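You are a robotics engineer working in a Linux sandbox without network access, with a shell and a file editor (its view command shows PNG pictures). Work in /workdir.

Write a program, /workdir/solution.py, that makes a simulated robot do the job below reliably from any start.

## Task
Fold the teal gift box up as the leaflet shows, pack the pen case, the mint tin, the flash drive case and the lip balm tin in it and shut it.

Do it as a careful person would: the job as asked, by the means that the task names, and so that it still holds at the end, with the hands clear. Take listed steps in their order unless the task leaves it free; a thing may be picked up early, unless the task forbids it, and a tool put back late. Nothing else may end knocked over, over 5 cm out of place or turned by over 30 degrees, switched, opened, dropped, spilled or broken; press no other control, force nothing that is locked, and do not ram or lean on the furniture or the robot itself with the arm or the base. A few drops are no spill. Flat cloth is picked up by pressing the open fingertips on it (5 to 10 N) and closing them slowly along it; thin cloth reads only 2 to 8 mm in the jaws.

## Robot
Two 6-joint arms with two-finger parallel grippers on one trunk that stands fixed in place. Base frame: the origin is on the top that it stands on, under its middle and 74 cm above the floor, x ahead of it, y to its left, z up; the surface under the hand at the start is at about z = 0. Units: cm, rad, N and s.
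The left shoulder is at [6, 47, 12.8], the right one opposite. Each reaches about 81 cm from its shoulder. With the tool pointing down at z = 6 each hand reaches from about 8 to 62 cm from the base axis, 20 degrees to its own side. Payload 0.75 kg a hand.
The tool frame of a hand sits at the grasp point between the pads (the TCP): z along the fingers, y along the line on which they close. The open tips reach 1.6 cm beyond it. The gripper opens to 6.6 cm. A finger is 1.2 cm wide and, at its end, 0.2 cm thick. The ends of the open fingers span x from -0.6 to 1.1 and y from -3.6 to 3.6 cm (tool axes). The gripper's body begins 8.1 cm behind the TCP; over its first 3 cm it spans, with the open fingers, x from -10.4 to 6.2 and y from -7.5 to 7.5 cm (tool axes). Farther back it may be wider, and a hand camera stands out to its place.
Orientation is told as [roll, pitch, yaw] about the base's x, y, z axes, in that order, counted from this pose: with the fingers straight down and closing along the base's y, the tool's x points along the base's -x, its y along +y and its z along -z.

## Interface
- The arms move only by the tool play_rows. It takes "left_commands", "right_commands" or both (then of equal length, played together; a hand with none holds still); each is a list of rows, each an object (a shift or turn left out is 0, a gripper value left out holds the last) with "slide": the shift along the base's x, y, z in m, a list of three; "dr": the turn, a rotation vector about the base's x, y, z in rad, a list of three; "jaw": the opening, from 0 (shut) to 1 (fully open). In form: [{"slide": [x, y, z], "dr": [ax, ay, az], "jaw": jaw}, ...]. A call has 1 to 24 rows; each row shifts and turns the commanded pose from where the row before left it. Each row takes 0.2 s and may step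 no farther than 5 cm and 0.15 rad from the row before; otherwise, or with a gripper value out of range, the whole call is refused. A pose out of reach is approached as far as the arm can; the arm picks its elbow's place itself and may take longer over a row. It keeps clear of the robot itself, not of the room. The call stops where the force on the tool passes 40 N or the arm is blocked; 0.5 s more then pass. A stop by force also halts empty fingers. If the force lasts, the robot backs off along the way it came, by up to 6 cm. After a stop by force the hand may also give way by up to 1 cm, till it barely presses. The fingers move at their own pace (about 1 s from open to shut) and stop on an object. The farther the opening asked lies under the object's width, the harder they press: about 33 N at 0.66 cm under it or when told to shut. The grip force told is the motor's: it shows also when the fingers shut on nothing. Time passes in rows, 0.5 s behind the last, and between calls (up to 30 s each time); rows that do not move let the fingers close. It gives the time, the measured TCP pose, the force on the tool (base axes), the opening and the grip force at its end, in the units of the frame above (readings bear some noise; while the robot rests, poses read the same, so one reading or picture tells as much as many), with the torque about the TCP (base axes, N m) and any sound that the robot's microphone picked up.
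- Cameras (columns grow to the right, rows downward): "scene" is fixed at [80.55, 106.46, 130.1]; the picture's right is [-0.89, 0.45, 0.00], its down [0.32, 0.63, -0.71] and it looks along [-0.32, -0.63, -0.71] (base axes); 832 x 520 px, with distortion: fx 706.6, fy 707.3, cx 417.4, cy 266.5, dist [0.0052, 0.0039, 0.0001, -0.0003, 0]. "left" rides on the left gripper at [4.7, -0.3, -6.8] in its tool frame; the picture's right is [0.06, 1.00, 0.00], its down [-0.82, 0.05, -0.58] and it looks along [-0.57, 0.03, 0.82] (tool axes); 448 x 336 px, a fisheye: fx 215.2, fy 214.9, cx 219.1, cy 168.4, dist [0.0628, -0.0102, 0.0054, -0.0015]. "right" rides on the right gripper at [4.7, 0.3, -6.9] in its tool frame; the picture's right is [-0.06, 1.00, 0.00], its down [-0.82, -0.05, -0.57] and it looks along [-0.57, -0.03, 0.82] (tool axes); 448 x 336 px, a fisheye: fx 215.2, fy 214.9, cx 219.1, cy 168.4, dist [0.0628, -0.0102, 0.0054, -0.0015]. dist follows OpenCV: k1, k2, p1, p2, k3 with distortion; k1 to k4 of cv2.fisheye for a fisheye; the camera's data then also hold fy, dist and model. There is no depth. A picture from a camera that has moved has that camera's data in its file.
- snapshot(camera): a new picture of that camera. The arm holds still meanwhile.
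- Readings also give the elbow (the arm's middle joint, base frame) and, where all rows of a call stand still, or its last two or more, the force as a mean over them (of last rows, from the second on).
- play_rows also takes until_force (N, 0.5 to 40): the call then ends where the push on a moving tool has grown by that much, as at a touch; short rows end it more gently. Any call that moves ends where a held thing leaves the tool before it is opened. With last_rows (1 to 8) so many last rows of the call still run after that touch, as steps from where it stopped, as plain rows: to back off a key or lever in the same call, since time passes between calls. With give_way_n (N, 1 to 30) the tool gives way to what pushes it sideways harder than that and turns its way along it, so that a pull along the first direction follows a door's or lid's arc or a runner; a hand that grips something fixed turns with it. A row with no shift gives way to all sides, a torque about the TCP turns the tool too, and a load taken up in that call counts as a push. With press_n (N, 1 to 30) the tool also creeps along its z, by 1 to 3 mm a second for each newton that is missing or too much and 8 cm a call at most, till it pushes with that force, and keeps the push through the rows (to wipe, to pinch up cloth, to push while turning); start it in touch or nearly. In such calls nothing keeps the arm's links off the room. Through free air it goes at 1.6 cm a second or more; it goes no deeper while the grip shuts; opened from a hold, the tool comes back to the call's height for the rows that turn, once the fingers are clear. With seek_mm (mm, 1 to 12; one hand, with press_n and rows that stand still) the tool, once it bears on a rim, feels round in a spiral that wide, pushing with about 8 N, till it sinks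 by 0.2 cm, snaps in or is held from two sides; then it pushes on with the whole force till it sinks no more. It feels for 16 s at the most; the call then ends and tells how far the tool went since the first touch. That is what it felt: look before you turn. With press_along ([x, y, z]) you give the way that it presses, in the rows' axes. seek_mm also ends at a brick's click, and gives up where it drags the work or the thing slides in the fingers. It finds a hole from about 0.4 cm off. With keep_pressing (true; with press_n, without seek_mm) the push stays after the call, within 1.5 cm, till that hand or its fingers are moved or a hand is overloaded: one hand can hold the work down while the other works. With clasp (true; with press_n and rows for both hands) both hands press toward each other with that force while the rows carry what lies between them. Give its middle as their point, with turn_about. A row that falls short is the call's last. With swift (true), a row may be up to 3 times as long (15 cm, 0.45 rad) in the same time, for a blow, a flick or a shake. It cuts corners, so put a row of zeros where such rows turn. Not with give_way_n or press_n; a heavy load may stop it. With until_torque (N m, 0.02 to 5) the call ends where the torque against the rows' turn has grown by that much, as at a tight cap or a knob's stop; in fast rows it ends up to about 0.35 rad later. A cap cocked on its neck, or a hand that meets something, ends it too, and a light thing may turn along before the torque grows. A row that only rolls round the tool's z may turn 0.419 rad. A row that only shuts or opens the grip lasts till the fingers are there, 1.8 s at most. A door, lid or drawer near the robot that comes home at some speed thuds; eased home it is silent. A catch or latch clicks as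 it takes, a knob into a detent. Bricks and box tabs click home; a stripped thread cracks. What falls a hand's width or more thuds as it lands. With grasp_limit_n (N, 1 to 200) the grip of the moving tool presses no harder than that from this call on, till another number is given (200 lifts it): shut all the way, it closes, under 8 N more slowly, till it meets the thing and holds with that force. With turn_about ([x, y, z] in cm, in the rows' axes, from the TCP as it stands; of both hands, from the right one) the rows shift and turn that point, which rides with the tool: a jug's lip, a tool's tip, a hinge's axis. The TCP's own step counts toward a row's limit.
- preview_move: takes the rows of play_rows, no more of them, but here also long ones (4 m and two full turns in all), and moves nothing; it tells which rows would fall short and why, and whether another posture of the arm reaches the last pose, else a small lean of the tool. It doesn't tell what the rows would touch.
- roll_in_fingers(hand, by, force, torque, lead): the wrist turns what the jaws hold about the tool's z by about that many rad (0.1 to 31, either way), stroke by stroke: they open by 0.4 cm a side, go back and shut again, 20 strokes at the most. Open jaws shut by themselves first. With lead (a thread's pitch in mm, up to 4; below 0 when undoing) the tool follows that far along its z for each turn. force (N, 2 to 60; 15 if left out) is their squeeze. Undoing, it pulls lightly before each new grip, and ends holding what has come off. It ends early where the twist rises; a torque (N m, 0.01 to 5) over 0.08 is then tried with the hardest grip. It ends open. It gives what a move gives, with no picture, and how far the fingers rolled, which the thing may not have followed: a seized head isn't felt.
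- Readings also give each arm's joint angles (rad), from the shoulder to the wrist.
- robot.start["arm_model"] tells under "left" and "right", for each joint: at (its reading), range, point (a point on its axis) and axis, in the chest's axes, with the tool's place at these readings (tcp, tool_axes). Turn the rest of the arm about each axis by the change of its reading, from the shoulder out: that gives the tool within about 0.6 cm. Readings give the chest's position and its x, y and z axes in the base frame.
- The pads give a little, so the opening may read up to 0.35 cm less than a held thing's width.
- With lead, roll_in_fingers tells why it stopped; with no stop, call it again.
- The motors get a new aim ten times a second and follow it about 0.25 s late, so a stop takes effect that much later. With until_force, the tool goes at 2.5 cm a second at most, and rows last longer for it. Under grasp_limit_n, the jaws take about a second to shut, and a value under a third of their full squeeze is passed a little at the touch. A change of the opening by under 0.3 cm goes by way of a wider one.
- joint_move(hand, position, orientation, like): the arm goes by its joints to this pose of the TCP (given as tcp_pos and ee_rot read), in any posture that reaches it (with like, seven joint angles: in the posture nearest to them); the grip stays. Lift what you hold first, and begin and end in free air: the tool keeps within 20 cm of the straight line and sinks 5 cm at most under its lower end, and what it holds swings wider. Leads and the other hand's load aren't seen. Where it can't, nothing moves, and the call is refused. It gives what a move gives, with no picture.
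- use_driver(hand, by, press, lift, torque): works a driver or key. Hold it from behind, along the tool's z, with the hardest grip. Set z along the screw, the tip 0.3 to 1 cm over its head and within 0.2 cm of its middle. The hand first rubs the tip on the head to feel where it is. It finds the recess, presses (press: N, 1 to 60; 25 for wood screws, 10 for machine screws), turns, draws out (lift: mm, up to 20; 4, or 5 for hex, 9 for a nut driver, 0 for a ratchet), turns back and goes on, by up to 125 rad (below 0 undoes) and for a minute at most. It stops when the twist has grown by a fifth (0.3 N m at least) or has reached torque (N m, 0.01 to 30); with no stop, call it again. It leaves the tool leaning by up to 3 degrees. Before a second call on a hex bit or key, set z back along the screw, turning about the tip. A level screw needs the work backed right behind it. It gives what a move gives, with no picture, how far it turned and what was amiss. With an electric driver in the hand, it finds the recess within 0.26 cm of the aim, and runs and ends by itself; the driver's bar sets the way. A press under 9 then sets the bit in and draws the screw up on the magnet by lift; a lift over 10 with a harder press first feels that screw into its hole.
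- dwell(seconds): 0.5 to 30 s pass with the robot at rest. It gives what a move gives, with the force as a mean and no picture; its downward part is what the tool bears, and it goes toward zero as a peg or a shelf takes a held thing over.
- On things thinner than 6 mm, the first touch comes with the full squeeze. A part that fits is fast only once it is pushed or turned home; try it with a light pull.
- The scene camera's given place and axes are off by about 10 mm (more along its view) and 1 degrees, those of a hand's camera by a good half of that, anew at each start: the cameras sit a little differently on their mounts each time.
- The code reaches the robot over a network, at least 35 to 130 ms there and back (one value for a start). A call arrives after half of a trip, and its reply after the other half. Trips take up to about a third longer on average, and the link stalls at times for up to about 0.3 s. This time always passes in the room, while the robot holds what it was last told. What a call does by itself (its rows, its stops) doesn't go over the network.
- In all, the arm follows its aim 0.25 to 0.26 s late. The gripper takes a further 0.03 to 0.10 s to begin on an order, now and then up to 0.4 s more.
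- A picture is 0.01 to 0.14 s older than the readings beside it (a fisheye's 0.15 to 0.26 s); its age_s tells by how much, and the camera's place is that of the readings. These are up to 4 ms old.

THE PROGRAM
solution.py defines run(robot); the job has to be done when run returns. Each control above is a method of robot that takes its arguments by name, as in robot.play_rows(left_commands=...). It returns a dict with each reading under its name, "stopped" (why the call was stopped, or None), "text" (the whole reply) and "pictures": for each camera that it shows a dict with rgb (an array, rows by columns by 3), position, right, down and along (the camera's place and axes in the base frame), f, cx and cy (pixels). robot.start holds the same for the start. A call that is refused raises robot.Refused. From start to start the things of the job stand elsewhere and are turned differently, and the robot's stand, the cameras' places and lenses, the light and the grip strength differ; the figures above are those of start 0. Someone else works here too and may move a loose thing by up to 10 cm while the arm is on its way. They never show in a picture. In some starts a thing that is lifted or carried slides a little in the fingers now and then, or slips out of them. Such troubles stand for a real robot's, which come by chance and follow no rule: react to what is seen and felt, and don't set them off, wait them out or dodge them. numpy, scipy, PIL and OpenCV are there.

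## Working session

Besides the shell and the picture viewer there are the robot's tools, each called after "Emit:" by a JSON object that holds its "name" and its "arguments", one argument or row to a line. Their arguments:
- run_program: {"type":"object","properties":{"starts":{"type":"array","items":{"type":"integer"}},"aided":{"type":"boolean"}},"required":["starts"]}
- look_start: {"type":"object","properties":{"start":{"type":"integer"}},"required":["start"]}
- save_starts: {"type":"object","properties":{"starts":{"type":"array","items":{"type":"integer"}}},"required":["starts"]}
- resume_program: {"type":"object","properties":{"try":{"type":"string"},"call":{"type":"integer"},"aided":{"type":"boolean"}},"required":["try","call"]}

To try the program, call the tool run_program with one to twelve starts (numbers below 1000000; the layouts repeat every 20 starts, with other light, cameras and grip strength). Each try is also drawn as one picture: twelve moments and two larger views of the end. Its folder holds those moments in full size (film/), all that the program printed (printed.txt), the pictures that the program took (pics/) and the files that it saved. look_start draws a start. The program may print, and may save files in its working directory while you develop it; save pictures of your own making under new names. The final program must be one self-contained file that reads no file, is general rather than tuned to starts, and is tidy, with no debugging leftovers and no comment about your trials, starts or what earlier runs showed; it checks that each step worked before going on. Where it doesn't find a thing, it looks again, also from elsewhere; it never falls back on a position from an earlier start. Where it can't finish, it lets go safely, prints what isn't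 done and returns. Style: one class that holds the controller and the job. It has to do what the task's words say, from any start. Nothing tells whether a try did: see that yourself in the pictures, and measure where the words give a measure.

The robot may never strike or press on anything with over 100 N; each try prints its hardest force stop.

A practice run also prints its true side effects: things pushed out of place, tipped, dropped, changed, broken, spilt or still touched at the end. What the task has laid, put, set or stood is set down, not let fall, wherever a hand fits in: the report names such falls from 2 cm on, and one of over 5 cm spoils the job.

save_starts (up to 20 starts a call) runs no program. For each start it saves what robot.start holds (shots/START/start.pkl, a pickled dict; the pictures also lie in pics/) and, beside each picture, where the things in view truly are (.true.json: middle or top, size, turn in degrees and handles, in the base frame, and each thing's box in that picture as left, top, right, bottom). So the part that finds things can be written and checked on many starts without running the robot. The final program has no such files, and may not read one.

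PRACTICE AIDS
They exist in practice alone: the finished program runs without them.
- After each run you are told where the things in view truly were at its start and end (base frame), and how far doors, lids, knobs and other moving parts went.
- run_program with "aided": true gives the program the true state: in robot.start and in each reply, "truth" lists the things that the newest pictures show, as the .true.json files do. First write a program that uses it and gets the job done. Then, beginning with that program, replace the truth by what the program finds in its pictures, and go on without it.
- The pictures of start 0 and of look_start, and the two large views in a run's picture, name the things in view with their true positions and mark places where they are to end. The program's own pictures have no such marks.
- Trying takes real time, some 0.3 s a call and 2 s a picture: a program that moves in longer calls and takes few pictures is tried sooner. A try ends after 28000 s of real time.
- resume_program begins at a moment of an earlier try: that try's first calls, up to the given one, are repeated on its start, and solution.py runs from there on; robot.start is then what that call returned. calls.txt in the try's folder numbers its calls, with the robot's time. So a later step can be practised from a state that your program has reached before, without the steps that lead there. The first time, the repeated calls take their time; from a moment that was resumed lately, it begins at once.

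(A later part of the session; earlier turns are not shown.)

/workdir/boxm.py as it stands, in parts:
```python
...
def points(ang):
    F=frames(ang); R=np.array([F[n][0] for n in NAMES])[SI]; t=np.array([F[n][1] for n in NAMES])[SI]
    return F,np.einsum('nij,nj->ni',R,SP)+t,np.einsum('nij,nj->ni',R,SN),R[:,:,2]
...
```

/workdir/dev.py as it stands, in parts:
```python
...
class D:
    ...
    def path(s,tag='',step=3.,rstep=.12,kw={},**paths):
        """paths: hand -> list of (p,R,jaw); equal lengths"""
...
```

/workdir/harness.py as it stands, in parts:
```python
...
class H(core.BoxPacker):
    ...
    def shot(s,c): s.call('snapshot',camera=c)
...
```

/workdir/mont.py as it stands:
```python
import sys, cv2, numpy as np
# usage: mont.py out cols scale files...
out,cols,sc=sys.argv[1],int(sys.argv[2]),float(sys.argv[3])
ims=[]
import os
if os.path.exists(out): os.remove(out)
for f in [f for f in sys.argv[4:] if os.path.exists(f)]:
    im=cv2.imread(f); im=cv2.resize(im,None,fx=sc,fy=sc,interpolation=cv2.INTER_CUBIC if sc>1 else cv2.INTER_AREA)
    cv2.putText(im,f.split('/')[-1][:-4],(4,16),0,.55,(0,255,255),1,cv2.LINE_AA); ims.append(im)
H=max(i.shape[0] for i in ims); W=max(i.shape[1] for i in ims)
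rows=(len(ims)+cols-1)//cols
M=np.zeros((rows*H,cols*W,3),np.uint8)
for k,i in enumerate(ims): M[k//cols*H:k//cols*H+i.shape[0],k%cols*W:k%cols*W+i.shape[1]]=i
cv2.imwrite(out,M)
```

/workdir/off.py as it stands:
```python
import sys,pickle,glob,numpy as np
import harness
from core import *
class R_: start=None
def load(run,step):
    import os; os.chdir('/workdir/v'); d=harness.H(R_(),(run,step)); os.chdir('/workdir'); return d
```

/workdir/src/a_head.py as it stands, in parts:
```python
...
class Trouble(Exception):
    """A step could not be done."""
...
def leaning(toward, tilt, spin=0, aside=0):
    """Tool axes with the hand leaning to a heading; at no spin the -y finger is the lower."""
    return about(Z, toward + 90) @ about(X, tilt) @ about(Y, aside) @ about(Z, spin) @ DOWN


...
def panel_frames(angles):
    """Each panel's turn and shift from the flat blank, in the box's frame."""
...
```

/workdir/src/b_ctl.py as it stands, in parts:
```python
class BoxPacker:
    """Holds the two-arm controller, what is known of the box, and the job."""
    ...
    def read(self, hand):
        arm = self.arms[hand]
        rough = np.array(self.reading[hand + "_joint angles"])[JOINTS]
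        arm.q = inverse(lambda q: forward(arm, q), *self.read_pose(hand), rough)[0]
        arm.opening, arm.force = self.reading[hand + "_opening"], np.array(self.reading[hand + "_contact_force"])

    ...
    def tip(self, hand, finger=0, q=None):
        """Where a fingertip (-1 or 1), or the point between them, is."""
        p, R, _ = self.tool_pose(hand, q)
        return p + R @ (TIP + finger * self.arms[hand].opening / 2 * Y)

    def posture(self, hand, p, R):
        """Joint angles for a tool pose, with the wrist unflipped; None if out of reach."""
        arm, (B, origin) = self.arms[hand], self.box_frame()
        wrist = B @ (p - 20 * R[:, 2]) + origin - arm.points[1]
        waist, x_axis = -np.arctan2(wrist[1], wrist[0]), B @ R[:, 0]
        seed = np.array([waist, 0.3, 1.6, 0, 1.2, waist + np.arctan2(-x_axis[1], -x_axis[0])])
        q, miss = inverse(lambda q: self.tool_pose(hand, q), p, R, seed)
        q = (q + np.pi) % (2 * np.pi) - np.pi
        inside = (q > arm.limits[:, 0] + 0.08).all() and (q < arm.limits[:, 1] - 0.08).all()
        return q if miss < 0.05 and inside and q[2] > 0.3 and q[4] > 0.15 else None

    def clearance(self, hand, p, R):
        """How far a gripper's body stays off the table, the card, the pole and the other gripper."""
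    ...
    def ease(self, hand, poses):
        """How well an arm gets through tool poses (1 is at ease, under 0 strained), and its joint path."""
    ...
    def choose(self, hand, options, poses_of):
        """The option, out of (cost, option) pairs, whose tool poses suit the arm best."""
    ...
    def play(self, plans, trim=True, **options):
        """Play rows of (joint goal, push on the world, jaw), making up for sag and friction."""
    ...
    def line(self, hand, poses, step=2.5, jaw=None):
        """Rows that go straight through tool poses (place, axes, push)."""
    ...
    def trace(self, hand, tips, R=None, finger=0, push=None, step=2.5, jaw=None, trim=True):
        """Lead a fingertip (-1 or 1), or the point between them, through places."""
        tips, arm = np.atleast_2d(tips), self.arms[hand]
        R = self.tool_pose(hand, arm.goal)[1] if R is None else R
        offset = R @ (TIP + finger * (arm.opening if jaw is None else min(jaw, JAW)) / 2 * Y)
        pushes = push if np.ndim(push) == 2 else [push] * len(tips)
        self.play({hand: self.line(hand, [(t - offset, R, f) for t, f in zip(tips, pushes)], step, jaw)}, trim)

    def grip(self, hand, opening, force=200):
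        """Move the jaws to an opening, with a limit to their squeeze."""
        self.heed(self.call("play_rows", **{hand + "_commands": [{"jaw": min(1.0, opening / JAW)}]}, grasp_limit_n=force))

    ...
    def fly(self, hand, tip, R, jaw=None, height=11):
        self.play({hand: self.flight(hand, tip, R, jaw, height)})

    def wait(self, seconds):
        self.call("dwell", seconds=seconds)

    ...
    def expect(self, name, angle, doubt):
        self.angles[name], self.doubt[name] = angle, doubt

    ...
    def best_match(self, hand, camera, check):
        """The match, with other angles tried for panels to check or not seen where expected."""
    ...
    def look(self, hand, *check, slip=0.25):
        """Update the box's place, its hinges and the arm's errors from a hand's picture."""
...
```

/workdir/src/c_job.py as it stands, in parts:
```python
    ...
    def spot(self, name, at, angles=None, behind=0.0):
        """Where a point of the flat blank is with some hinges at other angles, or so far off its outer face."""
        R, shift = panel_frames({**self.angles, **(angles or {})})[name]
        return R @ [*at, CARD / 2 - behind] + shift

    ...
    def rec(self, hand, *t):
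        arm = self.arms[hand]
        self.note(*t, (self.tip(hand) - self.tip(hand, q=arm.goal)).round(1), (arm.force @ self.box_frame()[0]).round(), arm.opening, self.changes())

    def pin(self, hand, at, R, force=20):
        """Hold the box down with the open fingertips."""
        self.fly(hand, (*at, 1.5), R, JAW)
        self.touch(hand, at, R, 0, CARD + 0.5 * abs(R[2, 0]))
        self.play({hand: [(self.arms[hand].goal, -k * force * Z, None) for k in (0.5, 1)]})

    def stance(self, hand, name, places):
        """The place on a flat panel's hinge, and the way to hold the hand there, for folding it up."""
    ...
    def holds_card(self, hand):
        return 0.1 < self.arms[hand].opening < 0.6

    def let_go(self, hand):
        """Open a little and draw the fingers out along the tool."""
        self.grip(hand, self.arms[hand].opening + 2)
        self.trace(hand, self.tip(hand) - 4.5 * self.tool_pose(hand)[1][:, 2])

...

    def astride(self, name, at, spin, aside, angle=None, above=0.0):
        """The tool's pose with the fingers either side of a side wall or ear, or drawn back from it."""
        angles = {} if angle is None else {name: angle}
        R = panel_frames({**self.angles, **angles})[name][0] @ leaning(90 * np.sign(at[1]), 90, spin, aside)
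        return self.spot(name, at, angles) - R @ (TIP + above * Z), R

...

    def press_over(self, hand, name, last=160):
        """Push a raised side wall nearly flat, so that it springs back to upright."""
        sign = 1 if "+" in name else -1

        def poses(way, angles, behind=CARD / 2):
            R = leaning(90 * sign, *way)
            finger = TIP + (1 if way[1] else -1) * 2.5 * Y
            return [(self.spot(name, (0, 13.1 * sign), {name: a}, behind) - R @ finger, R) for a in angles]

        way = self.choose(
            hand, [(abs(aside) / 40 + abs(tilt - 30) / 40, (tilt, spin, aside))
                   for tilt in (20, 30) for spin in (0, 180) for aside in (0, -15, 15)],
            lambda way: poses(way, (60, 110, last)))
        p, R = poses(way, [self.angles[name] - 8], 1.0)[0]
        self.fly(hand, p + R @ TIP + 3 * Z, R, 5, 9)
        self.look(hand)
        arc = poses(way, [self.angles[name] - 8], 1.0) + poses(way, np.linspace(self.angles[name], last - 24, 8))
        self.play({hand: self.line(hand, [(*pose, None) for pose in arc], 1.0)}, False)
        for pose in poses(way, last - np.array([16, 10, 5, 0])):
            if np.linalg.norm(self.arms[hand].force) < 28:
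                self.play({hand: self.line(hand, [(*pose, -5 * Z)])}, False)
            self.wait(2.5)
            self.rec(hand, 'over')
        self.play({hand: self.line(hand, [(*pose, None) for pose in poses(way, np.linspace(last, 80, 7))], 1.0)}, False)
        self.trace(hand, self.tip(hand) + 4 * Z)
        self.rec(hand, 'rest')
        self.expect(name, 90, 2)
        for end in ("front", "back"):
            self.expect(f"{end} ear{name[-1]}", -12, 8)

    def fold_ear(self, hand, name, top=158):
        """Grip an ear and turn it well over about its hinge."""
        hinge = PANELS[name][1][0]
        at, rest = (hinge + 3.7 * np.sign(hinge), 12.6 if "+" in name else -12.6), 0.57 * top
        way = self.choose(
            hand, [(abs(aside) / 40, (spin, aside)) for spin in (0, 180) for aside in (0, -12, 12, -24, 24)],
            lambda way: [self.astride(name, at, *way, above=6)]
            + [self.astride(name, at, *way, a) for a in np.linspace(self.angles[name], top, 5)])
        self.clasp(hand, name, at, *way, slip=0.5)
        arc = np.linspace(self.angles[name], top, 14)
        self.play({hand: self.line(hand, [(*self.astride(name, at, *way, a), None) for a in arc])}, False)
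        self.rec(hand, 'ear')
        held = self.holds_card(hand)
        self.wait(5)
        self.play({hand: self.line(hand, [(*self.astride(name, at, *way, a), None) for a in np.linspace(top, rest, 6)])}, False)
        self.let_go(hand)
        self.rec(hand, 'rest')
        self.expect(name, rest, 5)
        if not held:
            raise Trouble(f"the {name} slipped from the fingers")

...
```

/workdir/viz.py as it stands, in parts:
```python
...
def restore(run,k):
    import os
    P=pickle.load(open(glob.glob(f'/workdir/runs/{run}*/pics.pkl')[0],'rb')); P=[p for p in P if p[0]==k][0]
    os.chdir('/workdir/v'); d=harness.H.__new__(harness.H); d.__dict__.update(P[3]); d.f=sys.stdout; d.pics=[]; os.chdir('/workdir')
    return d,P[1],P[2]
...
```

Emit:
{"name": "resume_program", "arguments": {
  "try": "047_start0",
  "call": 228,
  "aided": true
}}

```text
start 0: the program ran to its end; ended at 720 s after 159 calls; force stops 0; side effects: none; picture: runs/051_start0/film.png
truly, at the start (base frame, cm): teal gift box middle [30.0, -12.0, 0.2], turned 90.0 degrees; pen case middle [23.4, 33.9, 1.4], turned -22.0 degrees; teal gift box inside top [29.8, -12.0, 0.3], turned 90.0 degrees; mint tin middle [16.7, 28.5, 1.3], turned -22.0 degrees; flash drive case middle [24.7, 25.4, 1.4], turned -22.0 degrees; lip balm tin middle [17.9, 19.8, 1.4], turned -22.0 degrees; teal gift box left front ear middle [39.7, -24.0, 0.2], turned to -0.0 degrees (shut 90.0, open 0.0); teal gift box left side middle [30.0, -24.0, 0.2], turned to 0.0 degrees (shut 90.0, open 0.0); teal gift box left back ear middle [20.5, -24.0, 0.2], turned to 0.0 degrees (shut 90.0, open 0.0); gift tray middle [20.5, 26.5, 0.6], turned -22.0 degrees; teal gift box front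 wall middle [39.5, -12.0, 0.2], turned to -0.0 degrees (shut 90.0, open 0.0); teal gift box wall top middle [42.2, -12.0, 0.2], turned to -0.0 degrees (shut 90.0, open 0.0); teal gift box inner wall middle [44.8, -12.0, 0.2], turned to 0.0 degrees (shut 90.0, open 0.0); teal gift box left lid wing middle [11.1, -23.0, 0.2], turned to 0.0 degrees (shut 90.0, open 0.0); teal gift box back wall middle [20.4, -12.0, 0.2], turned to -0.0 degrees (shut 90.0, open 0.0)
truly, at the end (base frame, cm): teal gift box middle [35.0, -14.5, 0.2], turned 89.0 degrees; pen case middle [23.4, 33.9, 1.4], turned -22.0 degrees; teal gift box inside top [34.9, -14.5, 0.3], turned 89.0 degrees; mint tin middle [16.7, 28.5, 1.3], turned -22.0 degrees; flash drive case middle [24.7, 25.4, 1.4], turned -22.0 degrees; lip balm tin middle [17.9, 19.8, 1.4], turned -22.0 degrees; teal gift box right lid wing middle [16.4, -5.3, 1.9], turned to 96.4 degrees (shut 90.0, open 0.0); teal gift box lid middle [16.5, -14.3, 0.2], turned to 0.0 degrees (shut 90.0, open 0.0); teal gift box right back ear middle [28.3, -7.4, 2.6], turned to 90.4 degrees (shut 90.0, open 0.0); teal gift box back wall middle [25.5, -14.4, 0.2], turned to -0.0 degrees (shut 90.0, open 0.0); teal gift box lid flap middle [8.0, -14.1, 0.2], turned to 0.4 degrees (shut 90.0, open 0.0); teal gift box left lid wing middle [16.1, -23.3, 1.9], turned to 95.4 degrees (shut 90.0, open 0.0); teal gift box right side middle [35.2, -4.8, 2.5], turned to 88.8 degrees (shut 90.0, open 0.0); teal gift box left back ear middle [28.1, -21.5, 2.6], turned to 89.3 degrees (shut 90.0, open 0.0); teal gift box right front ear middle [42.0, -7.8, 2.6], turned to 89.6 degrees (shut 90.0, open 0.0); teal gift box left side middle [34.9, -24.2,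 2.5], turned to 88.8 degrees (shut 90.0, open 0.0)
truly, parts that move: teal gift box left front ear turns from 90 (shut) to 0 (open) degrees: -0 at the start, -0 to 90 on the way, 89.6 at the end; teal gift box left side turns from 90 (shut) to 0 (open) degrees: 0 at the start, 0 to 88.9 on the way, 88.8 at the end; teal gift box left back ear turns from 90 (shut) to 0 (open) degrees: 0 at the start, 0 to 89.6 on the way, 89.3 at the end; teal gift box front wall turns from 90 (shut) to 0 (open) degrees: -0 at the start, -0 to 90.7 on the way, 89.5 at the end; teal gift box wall top turns from 90 (shut) to 0 (open) degrees: -0 at the start, -0 to 81 on the way, 79 at the end; teal gift box inner wall turns from 90 (shut) to 0 (open) degrees: 0 at the start, 0 to 132.6 on the way, 99.9 at the end; teal gift box left lid wing turns from 90 (shut) to 0 (open) degrees: 0 at the start, 0 to 160.4 on the way, 95.4 at the end; teal gift box back wall turns from 90 (shut) to 0 (open) degrees: -0 at the start, -0.5 to 0.2 on the way, -0 at the end
```

```bash
cd /workdir; V=1 W=170 ./L | grep -v " touch\| P \[\| G \[" | tail -n +22
```

```text
255 go  top=49 inner=124
255 75 102 [-0.3  0.   0.2] [-2. -4. 11.] 1.24 
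257 go  top=58 inner=122
258 shut 32.0 [-0.  0. -0.] [2. 4. 8.] 0.81 
259 roll  top=59 inner=121
260 choose 0.6 (90, 40, 0, 0)
263 look l  205/246 d [ 0.44 -0.15  0.03]  ['fe+', 's+']
265 roll  top=52 inner=122 box[30.4, -15.3, 0.2, 86.0, 0]
266 roll l e[-0.1 -0.  -0.1] F[ 5 -8 13] top=58 inner=121 box[30.3, -15.2, 0.2, 85.0, 0]
267 wait top=64 inner=112 box[30.1, -15.1, 0.2, 84.0, 0]
267 press 10 [6.4  5.99 5.19] [-0.2 -0.  -0.1] [ 4. -4. 13.] 0.0 
268   TXT ['stopped in row 1 (right hand): the held thing left the tool; the commanded pose is now the measured one']
268 go on 0 {'left': array([-0.6,  2.5,  3.1]), 'right': array([-0.5, -0.5,  2.2])}
269 play l e[-0.3  0.3 -0.2] F[ 5 -6 14]  top=69 inner=111 box[30.3, -15.0, 0.2, 86.0, 0]
269 roll l e[-0.3  0.3 -0.2] F[ 5 -6 14] 
270 wait top=70 inner=108 box[30.5, -15.1, 0.2, 87.0, 0]
270 press 20 [6.28 6.36 5.14] [-0.3  0.4 -0.2] [ 5. -6. 14.] 0.0 
271 roll l e[-0.4  0.4 -0.3] F[  8 -12  19] top=78 inner=101
272   TXT ['heard: click, click']
272 wait s-=89 top=81 inner=100 box[30.5, -15.1, 0.2, 88.0, 0]
272 press 28 [6.21 6.49 5.01] [-0.4  0.5 -0.3] [  9. -10.  20.] 0.0 
273 roll l e[-0.4  0.5 -0.3] F[  7 -12  24] 
274 press 33 [6.21 6.49 5.  ] [-0.4  0.5 -0.3] [ 6. -7. 24.] 0.0 
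275 a [-0.4  0.5 -0.3] [ 5. -7. 24.] 0.0 
276 N 2.8 [-0.   0.1  0.3] [0. 2. 2.] 1.0 
278 roll l e[ 0.2 -0.2  1.2] F[ 3 -4 -2] 
280 wait top=79
281 open 0.0 [ 0.1 -0.   0. ] [ 2.  1. -3.] 2.55 
282 roll r e[0.4 0.2 0.6] F[ 0  1 -4] 
282 rolled [0.4 0.2 0.6] [ 0.  1. -4.] 2.55 
282 ===== move2 556.5
283 move2 l e[ 0.1 -0.3  0.8] F[-1  1 -4] 
285 pin r e[0.1 0.3 0.5] F[0 1 3] 
293 slide r e[-0.4  0.2  0. ] F[-7 -2  7] box[34.5, -15.4, 0.2, 88.0, 0]
296 look r  133/170 d [ 0.45 -0.24  0.03]  ['fe-']
296 ===== wing_near 573.2
297 choose 1.0 ((-19.7, -9.25), 0, 0)
298 fold_up r e[0.  0.3 0.4] F[1 1 2] 
300 look r  182/228 d [ 0.27  0.04 -0.05]  ['be-', 's-']
308 fold_up r e[0.1 0.  0. ] F[ -3 -12  20] w-=52 box[34.8, -15.0, 0.2, 88.0, 0]
308 R [0.1 0.  0. ] [ -3. -13.  20.] 3.55 
310 fold_up  w-=27
313 look r  217/250 d [-0.29 -0.5  -0.05] w-=25~2(27) ['fe-']
315 fold_up r e[0.2 0.2 0.4] F[-3 -7 14] w-=58 box[35.0, -13.6, 0.2, 88.0, 0]
316 fold_up  w-=60 box[34.9, -13.8, 0.2, 88.0, 0]
317 fold_up r e[0.1 0.7 0.3] F[-1  1 13] w-=130 box[34.8, -14.1, 0.2, 89.0, 0]
317 crease [0.1 0.7 0.3] [-1.  1. 13.] 0.19 
319 fold_up r e[0.2 0.3 0.4] F[0 2 5] w-=75
321 let_go  w-=69
323 look r  222/246 d [-0.18 -0.46  0.01]  
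331 lid_panel r e[-0.  0. -0.] F[-1 -3 14] 
332 lid_panel r e[ 0.  -0.1 -0. ] F[ -3 -11  14] w-=87
332 flat 80 [ 0.  -0.1 -0. ] [ -3. -11.  14.] 5.38 
333 lid_panel r e[ 0.1  0.  -0. ] F[ -3 -12  17] w-=103
333 flat 102 [ 0.1  0.  -0. ] [ -3. -12.  17.] 4.49 
334 lid_panel r e[ 0.1  0.  -0. ] F[ -2 -12  17] w-=120
334 flat 122 [ 0.1  0.  -0. ] [ -2. -12.  17.] 3.48 
335 lid_panel r e[ 0.1 -0.   0. ] F[ -2 -11  16] w-=132
335 flat 138 [ 0.1 -0.   0. ] [ -2. -11.  16.] 2.76 
336 lid_panel  w-=146 box[34.9, -13.8, 0.2, 89.0, 0]
336 flat 152 [0.1 0.2 0. ] [ 1.  2. 10.] 2.21 
337 lid_panel  w-=160
337 flat 166 [0.1 0.1 0. ] [1. 3. 9.] 1.75 
339 lid_panel r e[0.1 0.4 0. ] F[1 7 1] w-=96 box[34.9, -13.5, 0.2, 89.0, 0]
340 rest [0.1 0.2 0.1] [-0. -0. -4.] 5.83 
340 ===== wing_far 648.1
341 choose 0.33 ((-18, 9.25), 180, -12)
344 look r  95/110 d [-0.06 -0.73 -0.04]  
350 fold_up r e[ 0. -0. -0.] F[-2 -4 12] 
352 fold_up r e[0.1 0.  0.2] F[-2 -2 21] w+=50 box[35.0, -14.1, 0.2, 89.0, 0]
352 R [0.1 0.  0.2] [-2. -2. 21.] 3.38 
354 fold_up  w+=26
357 look r  126/149 d [-0.05  0.68 -0.  ] w+=22~3(26) 
359 fold_up r e[0.3 0.3 0.7] F[2 6 8] w+=80 box[35.3, -13.6, 0.2, 90.0, 0]
360 fold_up  box[35.2, -14.0, 0.2, 89.0, 0]
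361 fold_up  w+=130
361 crease [-0.   0.1  0.1] [1. 5. 4.] 0.17 
363 fold_up  w+=75 box[35.0, -14.0, 0.2, 88.0, 0]
365 let_go  w+=69
367 look r  209/237 d [-0.38 -0.21  0.07] w-=91~2(96) ['s-']
374 lid_panel r e[-0.  -0.2 -0.1] F[-3  3 13] 
375 lid_panel  w+=90 box[35.0, -14.2, 0.2, 88.0, 0]
375 flat 80 [ 0.1 -0.  -0. ] [2. 8. 8.] 5.38 
376 lid_panel  w+=107
376 flat 102 [0.1 0.  0. ] [2. 8. 8.] 4.49 
377 lid_panel  w+=121
377 flat 122 [0.1 0.  0.1] [1. 8. 8.] 3.61 
378 lid_panel  w+=133 box[35.0, -14.3, 0.2, 89.0, 0]
378 flat 138 [0.1 0.  0.1] [0. 8. 8.] 2.89 
379 lid_panel r e[0.1 0.  0.1] F[-2 -2 14] w+=146
379 flat 152 [0.1 0.  0.1] [-2. -2. 14.] 2.22 
380 lid_panel r e[0.2 0.1 0. ] F[-1 -1 13] w+=162
380 flat 166 [0.2 0.1 0. ] [-1. -1. 13.] 1.68 
382 lid_panel  w+=96 box[35.0, -14.5, 0.2, 89.0, 0]
383 rest [ 0.  -0.  -0.1] [ 0.  1. -3.] 5.84 
383 ===== flap 720.0
384 choose 0.07 ((-25.2, 0), 180, 12)
384 TROUBLE the right hand cannot reach its place
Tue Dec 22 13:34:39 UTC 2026
```

```bash
cd /workdir; cat > v/chk.py <<'E'
import sys; sys.path.insert(0,'/workdir')
from off import *
d=load('051_start0','flap'); N='right'
print(d.state[:3], d.arms[N].limits.T)
for spin in (0,180):
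  for aside in (0,-12,12,-24,24):
    for tilt in (8,4,-48):
        R=leaning(180,tilt,spin,aside); q=d.posture(N,np.array([-27,0,9 if tilt>0 else 2])-R@TIP,R)
        print(spin,aside,tilt,q,round(d.clearance(N,np.array([-25.2,0,1.5])-R@TIP,R),1))
E
python v/chk.py
```

```text
[ 34.71 -14.52  -2.66] [[-3.05 -1.82  0.03 -3.05 -1.83 -3.05]
 [ 3.05  1.22  3.11  3.05  2.2   3.05]]
0 0 8 None 5.3
0 0 4 None 5.8
0 0 -48 [1.06 0.38 2.01 0.8  1.29 2.32] 1.8
0 -12 8 None 3.7
0 -12 4 None 4.3
0 -12 -48 [1.12 0.48 1.84 0.67 1.46 2.42] 1.1
0 12 8 [ 1.61 -0.12  2.16 -0.16  0.9  -2.91] 5.2
0 12 4 None 5.0
0 12 -48 [1.01 0.3  2.18 0.98 1.13 2.16] 0.8
0 -24 8 None 2.3
0 -24 4 None 2.5
0 -24 -48 [1.17 0.59 1.67 0.57 1.64 2.49] -0.2
0 24 8 [ 1.61 -0.24  2.33 -0.23  0.64 -2.84] 3.6
0 24 4 None 3.4
0 24 -48 [0.98 0.23 2.35 1.22 1.01 1.95] -0.2
180 0 8 None 2.4
180 0 4 None 3.2
180 0 -48 [ 1.07  0.4   1.98  0.8   1.3  -0.8 ] 1.8
180 -12 8 None 2.4
180 -12 4 None 3.0
180 -12 -48 [ 1.13  0.5   1.81  0.67  1.47 -0.7 ] 1.0
180 12 8 [ 1.61 -0.1   2.13 -0.16  0.92  0.23] 3.5
180 12 4 None 4.2
180 12 -48 [ 1.02  0.31  2.15  0.97  1.14 -0.95] 1.3
180 -24 8 None 1.7
180 -24 4 [ 1.54  0.32  1.62 -0.02  1.62  0.1 ] 1.9
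180 -24 -48 [ 1.19  0.61  1.64  0.57  1.65 -0.63] -0.3
180 24 8 [ 1.61 -0.22  2.3  -0.23  0.67  0.29] 3.4
180 24 4 [ 1.56 -0.22  2.3  -0.1   0.65  0.17] 3.1
180 24 -48 [ 0.98  0.24  2.31  1.2   1.02 -1.16] -0.4
```

```bash
cd /workdir; cat > v/chk.py <<'E'
import sys; sys.path.insert(0,'/workdir')
from off import *
d=load('051_start0','flap')
for h,a in d.arms.items(): print(h,a.at,a.axes.round(2).tolist(),a.points.round(1).tolist(),a.tool.round(2).tolist(), a.limits.tolist())
E
python v/chk.py
```

```text
left [ 0.16 -0.2   1.51  0.    1.84  0.16] [[0.0, 0.0, -1.0], [0.16, 0.99, 0.0], [0.16, 0.99, 0.0], [-0.95, 0.15, -0.26], [0.16, 0.99, 0.0], [0.01, -0.0, 1.0]] [[6.0, 47.0, 8.0], [6.0, 47.0, 12.8], [5.9, 47.0, 43.4], [24.9, 44.0, 48.6], [34.5, 42.5, 51.2], [34.4, 42.5, 40.8]] [[-1.0, -0.0, -0.01], [-0.0, 1.0, 0.0], [0.01, 0.0, -1.0]] [[-3.05433, 3.05433], [-1.81514, 1.22173], [0.03491, 3.10669], [-3.05433, 3.05433], [-1.8326, 2.19911], [-3.05433, 3.05433]]
right [ 0.   -0.07  1.73  0.    1.49  0.  ] [[0.0, 0.0, 1.0], [-0.0, 1.0, 0.0], [-0.0, 1.0, 0.0], [1.0, 0.0, -0.09], [-0.0, 1.0, 0.0], [-0.01, 0.0, -1.0]] [[6.0, -47.0, 8.0], [6.0, -47.0, 12.8], [9.9, -47.0, 43.1], [29.8, -47.0, 41.3], [39.8, -47.0, 40.4], [39.7, -47.0, 30.0]] [[-1.0, 0.0, -0.01], [0.0, 1.0, 0.0], [0.01, 0.0, -1.0]] [[-3.05433, 3.05433], [-1.81514, 1.22173], [0.03491, 3.10669], [-3.05433, 3.05433], [-1.8326, 2.19911], [-3.05433, 3.05433]]
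```

```bash
cd /workdir; python - <<'E'
s=open('src/b_ctl.py').read()
s=s.replace('''        waist, x_axis = -np.arctan2(wrist[1], wrist[0]), B @ R[:, 0]
        seed = np.array([waist, 0.3, 1.6, 0, 1.2, waist + np.arctan2(-x_axis[1], -x_axis[0])])
''','''        waist, x_axis, way = np.arctan2(wrist[1], wrist[0]), B @ R[:, 0], arm.axes[0, 2]
        seed = np.array([way * waist, 0.3, 1.6, 0, 1.2, way * (waist - np.arctan2(-x_axis[1], -x_axis[0]))])
''')
open('src/b_ctl.py','w').write(s)
s=open('src/c_job.py').read()
a=s.index("    def astride("); b=s.index("    def press_over(")
s=s[:a]+'''    def astride(self, name, at, way, angles=None, above=0.0):
        """The tool's pose with the fingers either side of a panel, or drawn back from it."""
        toward = 180 if name == "flap" else 90 * np.sign(at[1])
        R = panel_frames({**self.angles, **(angles or {})})[name][0] @ leaning(toward, 90, *way)
        return self.spot(name, at, angles) - R @ (TIP + above * Z), R

    def clasp(self, hand, name, at, way, slip):
        """Grip a standing panel from above."""
        p, R = self.astride(name, at, way, above=5.5)
        self.fly(hand, p + R @ TIP, R, 3.5, 9)
        self.look(hand, slip=slip)
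        self.play({hand: self.line(hand, [(*self.astride(name, at, way, above=a), None) for a in (3.5, 1, 0)], 1.2)})
        self.grip(hand, 0)
        self.rec(hand, 'clasp', name)
        if not self.holds_card(hand):
            raise Trouble(f"the {hand} hand missed the {name}")

    def hold_side(self, hand, name):
        at = (0, 11.6 if "+" in name else -11.6)
        way = self.choose(hand, [(abs(aside) / 40, (spin, aside)) for spin in (0, 180) for aside in (0, -15, 15)],
                          lambda way: [self.astride(name, at, way, above=a) for a in (6, 0)])
        self.clasp(hand, name, at, way, slip=1.5)

'''+s[b:]
s=s.replace("self.astride(name, at, *way, above=6)","self.astride(name, at, way, above=6)").replace("self.astride(name, at, *way, a)","self.astride(name, at, way, {name: a})").replace("self.clasp(hand, name, at, *way, slip=0.5)","self.clasp(hand, name, at, way, slip=0.5)")
open('src/c_job.py','w').write(s)
s=open('src/d_job.py').read()
a=s.index("    STEPS =")
s=s[:a]+'''    def raise_lid(self):
        N, F = self.near, self.far
        self.fly(N, (-22, -6, 12), leaning(-90, 10))
        way = self.choose(F, [(tilt / 100, (toward, tilt, spin)) for toward in (90, 120) for tilt in (20, 32, 42) for spin in (-90, 90)],
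                          lambda way: [(np.array([1, 2, z]) - leaning(*way) @ TIP, leaning(*way)) for z in (9, 0.5)])
        self.fly(F, (1, 2, 9), leaning(*way), JAW); self.look(F, slip=2)
        self.pin(F, (1, 2), leaning(*way), 15)
        at, flap = (-26.6, 0), self.angles["flap"]

        def arc(angles):
            return [{"back": a, "flap": flap - max(0, a - 45) * 0.6} for a in angles]

        way = self.choose(N, [(abs(aside) / 60, (spin, aside)) for spin in (0, 180) for aside in (0, -15, 15, -30, 30)],
                          lambda way: [self.astride("flap", at, way, above=6)] + [self.astride("flap", at, way, a) for a in arc(np.linspace(0, 86, 5))])
        self.clasp(N, "flap", at, way, slip=0.5)
        self.play({N: self.line(N, [(*self.astride("flap", at, way, a), None) for a in arc(np.linspace(0, 86, 16))])}, False)
        self.rec(N, 'up'); self.shot('scene')
        self.wait(5)
        self.play({N: self.line(N, [(*self.astride("flap", at, way, a), None) for a in arc(np.linspace(86, 50, 7))])}, False)
        self.let_go(N)
        self.rec(N, 'rest')
        self.expect("back", 49, 6); self.expect("lid", 0, 4); self.expect("flap", flap - 5, 8)
        self.trace(F, self.tip(F) + 10 * Z)
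        self.look(F)

    def shut(self):
        N, F = self.near, self.far
        at = np.array([2, 9.1, 4.3])
        way = self.choose(F, [(abs(tilt - 42) / 20 + (spin < 0) / 2, (90, tilt, spin)) for tilt in (35, 42) for spin in (-90, 90)],
                          lambda way: [(at + z * Z - leaning(*way) @ TIP, leaning(*way)) for z in (5, 0)])
        R = leaning(*way)
        self.fly(F, at + 4 * Z, R, JAW); self.look(F, slip=1)
        self.trace(F, [at + z * Z for z in (2, 1.4, 1.0, 0.7)], R, step=0.5, trim=False)
        self.trace(F, at + 0.5 * Z, R, push=-15 * Z)
        self.rec(F, 'pin', self.tip(F))

        def poses(way, stages, behind=CARD / 2):
            out = []
            for back, lid in stages:
                R = leaning(180, 25 - lid / 5, *way)
                out.append((self.spot("lid", (-23.2, 1.5), {"back": back, "lid": lid}, behind + 0.3) - R @ TIP, R))
            return out

        way = self.choose(N, [(abs(aside) / 40, (spin, aside)) for spin in (-90, 90) for aside in (0, -12, 12)],
                          lambda way: poses(way, [(45, 0), (70, 0), (90, 5), (90, 45), (90, 88)]))
        p, R = poses(way, [(self.angles["back"], 0)], 2.5)[0]
        self.fly(N, p + R @ TIP - X, R, 5, 21)
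        self.look(N)
        go = lambda stages, push=None: (self.play({N: self.line(N, [(*q, push) for q in poses(way, stages)], 1.2)}, False), self.rec(N, stages[-1]))
        go([(b, 3) for b in np.linspace(self.angles["back"], 90, 7)])
        go([(90, a) for a in (10, 20, 30, 40)]); self.shot(F)
        self.trace(F, self.tip(F) + (0, 5, 4)); self.rec(F, 'off')
        for a in (50, 60, 68, 74, 80, 85, 89):
            go([(90, a)], -3 * Z)
            if a in (60, 74, 85): self.shot(F)
        go([(90, 92)], -14 * Z); self.wait(10); self.rec(N, 'held'); self.shot(F)
        self.trace(N, self.tip(N) + 8 * Z, step=0.6); self.rec(N, 'off'); self.wait(10); self.rec(N, 'later')

    STEPS = 'find_blank sides ears_far ears_near inner front move roll move2 wing_near wing_far flap raise_lid shut'.split()
'''
open('src/d_job.py','w').write(s)
E
cat > solution.py <<'E'
import sys; sys.path.insert(0,'/workdir')
import harness
def run(robot): harness.go(robot, frm=('051_start0','flap'))
E
cat > v/chk.py <<'E'
import sys; sys.path.insert(0,'/workdir')
from off import *
d=load('051_start0','flap'); N,F='right','left'
d.passes=lambda *a:True; d.note=print
d.stance(N,'flap',[(-25.2,0)])
d.angles['flap']=98;at=(-26.6,0)
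def arc(angles): return [{"back": a, "flap": 98 - max(0, a - 45) * 0.6} for a in angles]
for way in [(spin, aside) for spin in (0, 180) for aside in (0, -15, 15, -30, 30)]:
    print(way,round(d.ease(N,[d.astride("flap", at, way, above=6)] + [d.astride("flap", at, way, a) for a in arc(np.linspace(0, 86, 5))])[0],2))
print(leaning(90,42,90)[:,0])
d=load('043_start6','ears_near'); d.passes=lambda *a:True; d.note=print
for name in ('back ear-','front ear-'):
  hinge = PANELS[name][1][0]; at=(hinge + 3.7 * np.sign(hinge), -12.6); d.angles['side-']=89
  print([(way,round(d.ease(N,[d.astride(name,at,way,{name:a}) for a in np.linspace(-12,158,5)])[0],2)) for way in [(spin, aside) for spin in (0, 180) for aside in (0, -12, 12, -24, 24)]])
E
python v/chk.py
```

```text
choose 0.07 ((-25.2, 0), 180, 12)
(0, 0) -0.39
(0, -15) -9
(0, 15) 0.34
(0, -30) -9
(0, 30) 0.21
(180, 0) -0.42
(180, -15) -1.19
(180, 15) 0.31
(180, -30) -2.05
(180, 30) 0.25
[ 0.    0.74 -0.67]
[((0, 0), np.float64(-2.8)), ((0, -12), np.float64(-2.21)), ((0, 12), np.float64(-3.81)), ((0, -24), np.float64(-1.84)), ((0, 24), np.float64(-5.37)), ((180, 0), np.float64(0.51)), ((180, -12), np.float64(-0.22)), ((180, 12), 1.0), ((180, -24), np.float64(-0.51)), ((180, 24), np.float64(0.67))]
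[((0, 0), 1.0), ((0, -12), 1.0), ((0, 12), 1.0), ((0, -24), np.float64(0.64)), ((0, 24), 1.0), ((180, 0), np.float64(-7.05)), ((180, -12), np.float64(-7.94)), ((180, 12), np.float64(-5.94)), ((180, -24), np.float64(-8.58)), ((180, 24), np.float64(-4.75))]
```

```bash
cd /workdir; sed -i 's/at = np.array(\[2, 9.1, 4.3\])/at = np.array([2, 8.6, 4.4])/; s/(spin < 0) \/ 2, (90, tilt, spin)/(spin > 0) \/ 2, (90, tilt, spin)/' src/d_job.py; grep -n "=====" runs/051_start0/log.txt
```

```text
1:228 ===== roll 471.4
54:282 ===== move2 556.5
61:296 ===== wing_near 573.2
97:340 ===== wing_far 648.1
133:383 ===== flap 720.0
```

Emit:
{"name": "resume_program", "arguments": {
  "try": "051_start0",
  "call": 383,
  "aided": true
}}

```text
start 0: the program ran to its end; ended at 840 s after 76 calls; force stops 0; side effects: none; picture: runs/052_start0/film.png
truly, at the start (base frame, cm): teal gift box middle [30.0, -12.0, 0.2], turned 90.0 degrees; pen case middle [23.4, 33.9, 1.4], turned -22.0 degrees; teal gift box inside top [29.8, -12.0, 0.3], turned 90.0 degrees; mint tin middle [16.7, 28.5, 1.3], turned -22.0 degrees; flash drive case middle [24.7, 25.4, 1.4], turned -22.0 degrees; lip balm tin middle [17.9, 19.8, 1.4], turned -22.0 degrees; teal gift box left front ear middle [39.7, -24.0, 0.2], turned to -0.0 degrees (shut 90.0, open 0.0); teal gift box left side middle [30.0, -24.0, 0.2], turned to 0.0 degrees (shut 90.0, open 0.0); teal gift box left back ear middle [20.5, -24.0, 0.2], turned to 0.0 degrees (shut 90.0, open 0.0); gift tray middle [20.5, 26.5, 0.6], turned -22.0 degrees; teal gift box front wall middle [39.5, -12.0, 0.2], turned to -0.0 degrees (shut 90.0, open 0.0); teal gift box wall top middle [42.2, -12.0, 0.2], turned to -0.0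 degrees (shut 90.0, open 0.0); teal gift box inner wall middle [44.8, -12.0, 0.2], turned to 0.0 degrees (shut 90.0, open 0.0); teal gift box left lid wing middle [11.1, -23.0, 0.2], turned to 0.0 degrees (shut 90.0, open 0.0); teal gift box back wall middle [20.4, -12.0, 0.2], turned to -0.0 degrees (shut 90.0, open 0.0)
truly, at the end (base frame, cm): teal gift box middle [37.6, -13.1, 0.2], turned 91.0 degrees; pen case middle [23.4, 33.9, 1.4], turned -22.0 degrees; teal gift box inside top [37.5, -13.1, 0.3], turned 91.0 degrees; mint tin middle [16.7, 28.5, 1.3], turned -22.0 degrees; flash drive case middle [24.7, 25.4, 1.4], turned -22.0 degrees; lip balm tin middle [17.9, 19.8, 1.4], turned -22.0 degrees; teal gift box right side middle [37.5, -3.4, 2.5], turned to 88.7 degrees (shut 90.0, open 0.0); teal gift box right back ear middle [30.7, -6.1, 2.6], turned to 90.3 degrees (shut 90.0, open 0.0); teal gift box wall top middle [44.5, -13.0, 4.9], turned to 78.9 degrees (shut 90.0, open 0.0); teal gift box lid flap middle [15.7, -13.4, 10.3], turned to 92.1 degrees (shut 90.0, open 0.0); teal gift box inner wall middle [44.1, -13.0, 2.7], turned to 100.1 degrees (shut 90.0, open 0.0); teal gift box front wall middle [44.8, -13.0, 2.5], turned to 89.5 degrees (shut 90.0, open 0.0); teal gift box lid middle [20.4, -13.4, 5.3], turned to 8.8 degrees (shut 90.0, open 0.0); teal gift box left lid wing middle [21.2, -22.4, 7.0], turned to 95.3 degrees (shut 90.0, open 0.0); teal gift box right lid wing middle [20.9, -4.3, 7.0], turned to 95.0 degrees (shut 90.0, open 0.0); teal gift box back wall middle [28.3, -13.2, 1.0], turned to 21.9 degrees (shut 90.0, open 0.0)
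truly, parts that move: teal gift box left front ear turns from 90 (shut) to 0 (open) degrees: -0 at the start, -0 to 90 on the way, 89.6 at the end; teal gift box left side turns from 90 (shut) to 0 (open) degrees: 0 at the start, 0 to 88.9 on the way, 88.8 at the end; teal gift box left back ear turns from 90 (shut) to 0 (open) degrees: 0 at the start, 0 to 89.6 on the way, 89.2 at the end; teal gift box front wall turns from 90 (shut) to 0 (open) degrees: -0 at the start, -0 to 90.7 on the way, 89.5 at the end; teal gift box wall top turns from 90 (shut) to 0 (open) degrees: -0 at the start, -0 to 81 on the way, 78.9 at the end; teal gift box inner wall turns from 90 (shut) to 0 (open) degrees: 0 at the start, 0 to 132.6 on the way, 100.1 at the end; teal gift box left lid wing turns from 90 (shut) to 0 (open) degrees: 0 at the start, 0 to 160.4 on the way, 95.3 at the end; teal gift box back wall turns from 90 (shut) to 0 (open) degrees: -0 at the start, -0.5 to 55 on the way, 21.9 at the end
```

```bash
cd /workdir; V=1 W=170 ./L | grep -v " touch\| P \[\| G \["
```

```text
## runs/052_start0
383 ===== flap 720.0
384 choose 0.18 ((-25.2, -2), 180, 0)
387 look r  60/64 d [-0.06  0.92  0.03] w+=92~3(96) 
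396 fold_up r e[-0.1 -0.2 -0.1] F[-8 -8 23] flap=50 box[35.3, -14.4, 0.2, 90.0, 0]
396 R [-0.1 -0.2 -0.1] [-7. -8. 23.] 3.59 
398 fold_up  flap=26
401 look r  69/73 d [-0.3   0.02  0.01] flap=26~3(26) w+=94~2(96) 
403 fold_up r e[0.3 0.1 0.8] F[ 2 -1  7] flap=78 box[35.8, -14.3, 0.2, 90.0, 0]
404 fold_up  flap=80 box[35.5, -14.7, 0.2, 89.0, 0]
405 fold_up  flap=130 box[35.6, -14.3, 0.2, 90.0, 0]
405 crease [ 0.2  0.  -0. ] [-1. -5. 10.] 0.16 
407 fold_up  flap=75
409 let_go  flap=69
411 look r  162/212 d [-0.39 -0.07  0.  ] flap=70~2(69) w-=95~2(95) ['be+']
418 lid_panel r e[ 0.  0. -0.] F[-4 -2 13] flap=70
419 lid_panel r e[ 0.   0.  -0.1] F[-6 -4 14] flap=88
419 flat 80 [ 0.   0.  -0.1] [-6. -4. 14.] 5.54 
420 lid_panel r e[-0.  -0.  -0.1] F[-7 -4 16] flap=105
420 flat 102 [-0.  -0.  -0.1] [-7. -4. 16.] 4.62 
421 lid_panel r e[-0.1 -0.1 -0.1] F[-9 -6 17] flap=121
421 flat 122 [-0.1 -0.1 -0.1] [-9. -6. 17.] 3.63 
422 lid_panel r e[-0.1 -0.1 -0. ] F[-9 -7 17] flap=134
422 flat 138 [-0.1 -0.1 -0. ] [-9. -7. 17.] 2.91 
423 lid_panel  flap=147
423 flat 152 [-0. -0. -0.] [-2.  3.  9.] 2.25 
424 lid_panel  flap=163
424 flat 166 [-0. -0.  0.] [-1.  5.  8.] 1.7 
426 lid_panel r e[ 0.5  0.2 -0. ] F[4 6 2] flap=97 box[36.3, -14.2, 0.2, 90.0, 0]
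427 rest [0.3 0.3 0. ] [-0.  1. -4.] 6.1 
427 ===== raise_lid 794.4
429 choose 0.2 (90, 32, -90)
430 raise_lid l e[-0.  -0.1  1.4] F[  7 -10   2] 
432 look l  189/228 d [-0.38  0.01  0.12] flap=98~4(97) ['be+', 'fe-', 'fe+']
433 pin l e[-0.  -0.1 -0.7] F[0 0 3] box[36.6, -14.1, 0.2, 89.0, 0]
437 raise_lid l e[-0. -0. -0.] F[ 6 -9 21] 
438 choose -0.1 (0, 15)
441 look r  86/130 d [-1.24 -0.67  0.01] flap=100~3(97) ['w-']
443 clasp flap [-0.6  0.1 -0. ] [-6. -5. 16.] 0.22 flap=104
444 go r e[-1.   0.2 -0.4] F[-27 -15  -7] back=55 lid=24 flap=78 box[39.3, -12.9, 0.4, 94.0, 2]
444 up [-1.   0.2 -0.4] [-27. -16.  -7.] 0.22 
446 wait w+=94 box[39.5, -12.8, 0.4, 95.0, 2]
447 go r e[ 0.8  0.1 -0.3] F[ 9  2 -4] back=40 lid=12 flap=92 box[38.2, -13.3, 0.2, 91.0, 0]
449 let_go  back=22 lid=9
449 rest [0.1 0.3 0.1] [-6. -4. -1.] 2.22 
450 raise_lid l e[-0.1  0.1 -0.7] F[ 2 -3 -2] box[37.6, -13.1, 0.2, 91.0, 0]
452 look l  169/200 d [-0.46 -1.2   0.05] back=28~4(22) ['fe-', 'fe+']
452 ===== shut 835.8
453 choose 1.0 (90, 42, -90)
456 look l BAD 126/214 d [-0.1   0.94  0.01] back=18~4(22) lid=-4~4(9) w+=92~2(95) ['be-', 'fe+', 's-', 'be+', 's+']
456 look l BAD 120/213 d [ 0.24 -0.13  0.01] back=17~4(22) lid=-4~4(9) w+=92~2(95) ['be-', 'fe+', 's-', 'be+', 's+']
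456 TROUBLE the left hand's camera does not show the box as expected
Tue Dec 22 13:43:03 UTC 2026
```

```bash
cd /workdir; cat crop.py; python - <<'E'
import cv2,numpy as np
a=cv2.imread('runs/052_start0/p445s.png')[90:360,230:560]
cv2.imwrite('v/a.png',cv2.resize(a,(448,366),interpolation=cv2.INTER_CUBIC))
E
python mont.py v/m.png 3 1 v/a.png runs/052_start0/p432l.png runs/052_start0/p441r.png runs/052_start0/p452l.png runs/052_start0/p456l.png
```

```text
import sys,cv2,numpy as np
# crop.py out cols scale x0 y0 x1 y1 files
o,cols,sc=sys.argv[1],int(sys.argv[2]),float(sys.argv[3]); x0,y0,x1,y1=map(int,sys.argv[4:8]); ims=[]
for f in sys.argv[8:]:
    im=cv2.resize(cv2.imread(f)[y0:y1,x0:x1],None,fx=sc,fy=sc,interpolation=cv2.INTER_CUBIC); cv2.putText(im,f.split('/')[-1][:-4],(4,16),0,.55,(0,255,255),1,cv2.LINE_AA); ims.append(im)
while len(ims)%cols: ims.append(ims[0]*0)
cv2.imwrite(o,np.vstack([np.hstack(ims[i:i+cols]) for i in range(0,len(ims),cols)]))
```

View /workdir/v/m.png

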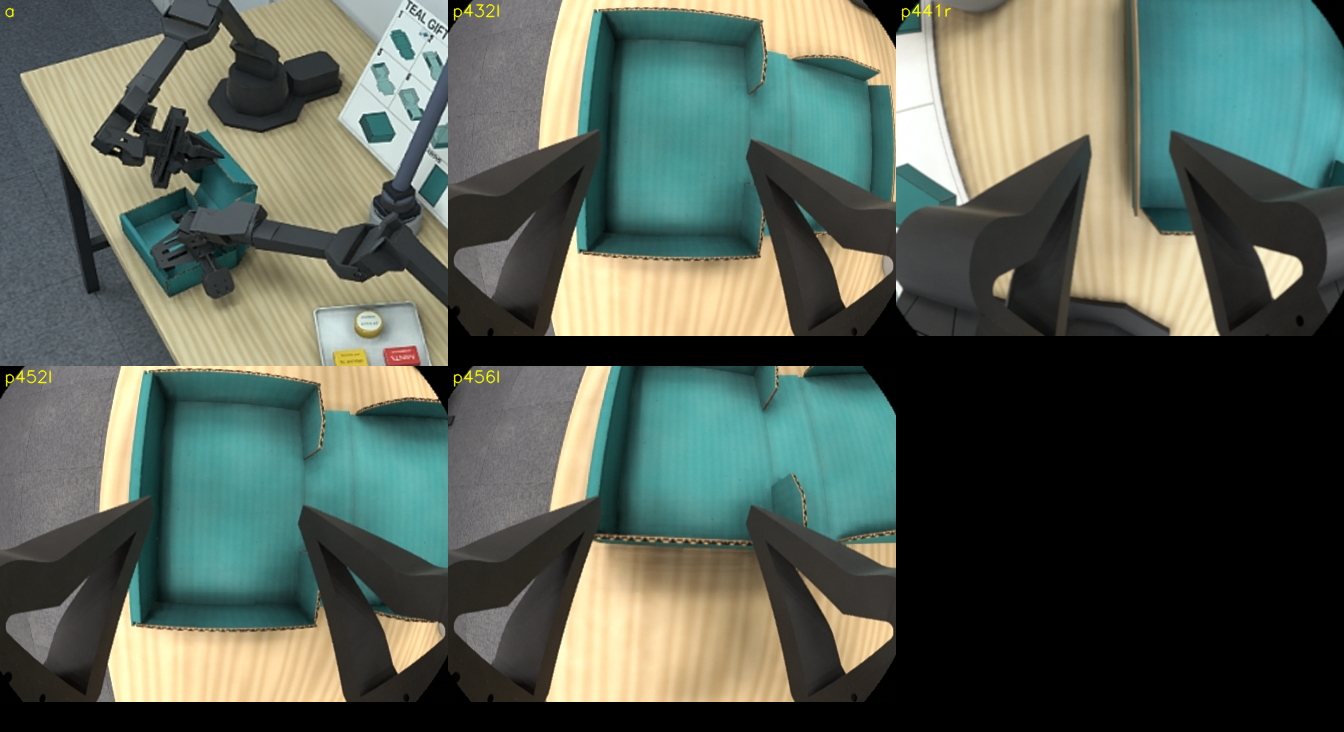

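```bash
cd /workdir; cat viz.py; cat > v/chk.py <<'E'
import sys; sys.path.insert(0,'/workdir')
from viz import *
ims=[]
for call in (432,452,456):
    d,h,cam=restore('052_start0',call)
    d.angles.update(top=79,inner=100); print({k:(round(v),round(d.doubt[k],1)) for k,v in d.angles.items()})
    f=core.BoxPacker.best_match(d,h,cam,()); print(call,f.tally,f.astray,f.state[:3],{k:round(v) for k,v in f.angles.items()}, d.tbox)
E
python v/chk.py
```

```text
from off import *
def restore(run,k):
    import os
    P=pickle.load(open(glob.glob(f'/workdir/runs/{run}*/pics.pkl')[0],'rb')); P=[p for p in P if p[0]==k][0]
    os.chdir('/workdir/v'); d=harness.H.__new__(harness.H); d.__dict__.update(P[3]); d.f=sys.stdout; d.pics=[]; os.chdir('/workdir')
    return d,P[1],P[2]
def draw(cam,angles,sc=2):
    im=cv2.resize(cam['rgb'][:,:,::-1],None,fx=sc,fy=sc,interpolation=cv2.INTER_CUBIC)
    px=visible_edges(cam,angles)[1]
    for p in px: cv2.circle(im,tuple(((p+.5)*sc).astype(int)),1,(0,0,255),-1)
    return im
{'base': (0, 0.2), 'front': (85, np.float64(1.8)), 'top': (79, 2), 'inner': (100, 2), 'back': (0, 0.2), 'lid': (0, 0.2), 'flap': (96, 5), 'side+': (90, 1.5), 'front ear+': (90, 2), 'back ear+': (90, 1.5), 'wing+': (92, np.float64(2.4)), 'side-': (90, 1.5), 'front ear-': (90, 2), 'back ear-': (93, 1.5), 'wing-': (95, 1.5)}Traceback (most recent call last):
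  File "/workdir/v/chk.py", line 7, in <module>
    f=core.BoxPacker.best_match(d,h,cam,()); print(call,f.tally,f.astray,f.state[:3],{k:round(v) for k,v in f.angles.items()}, d.tbox)
      ^^^^
NameError: name 'core' is not defined
```

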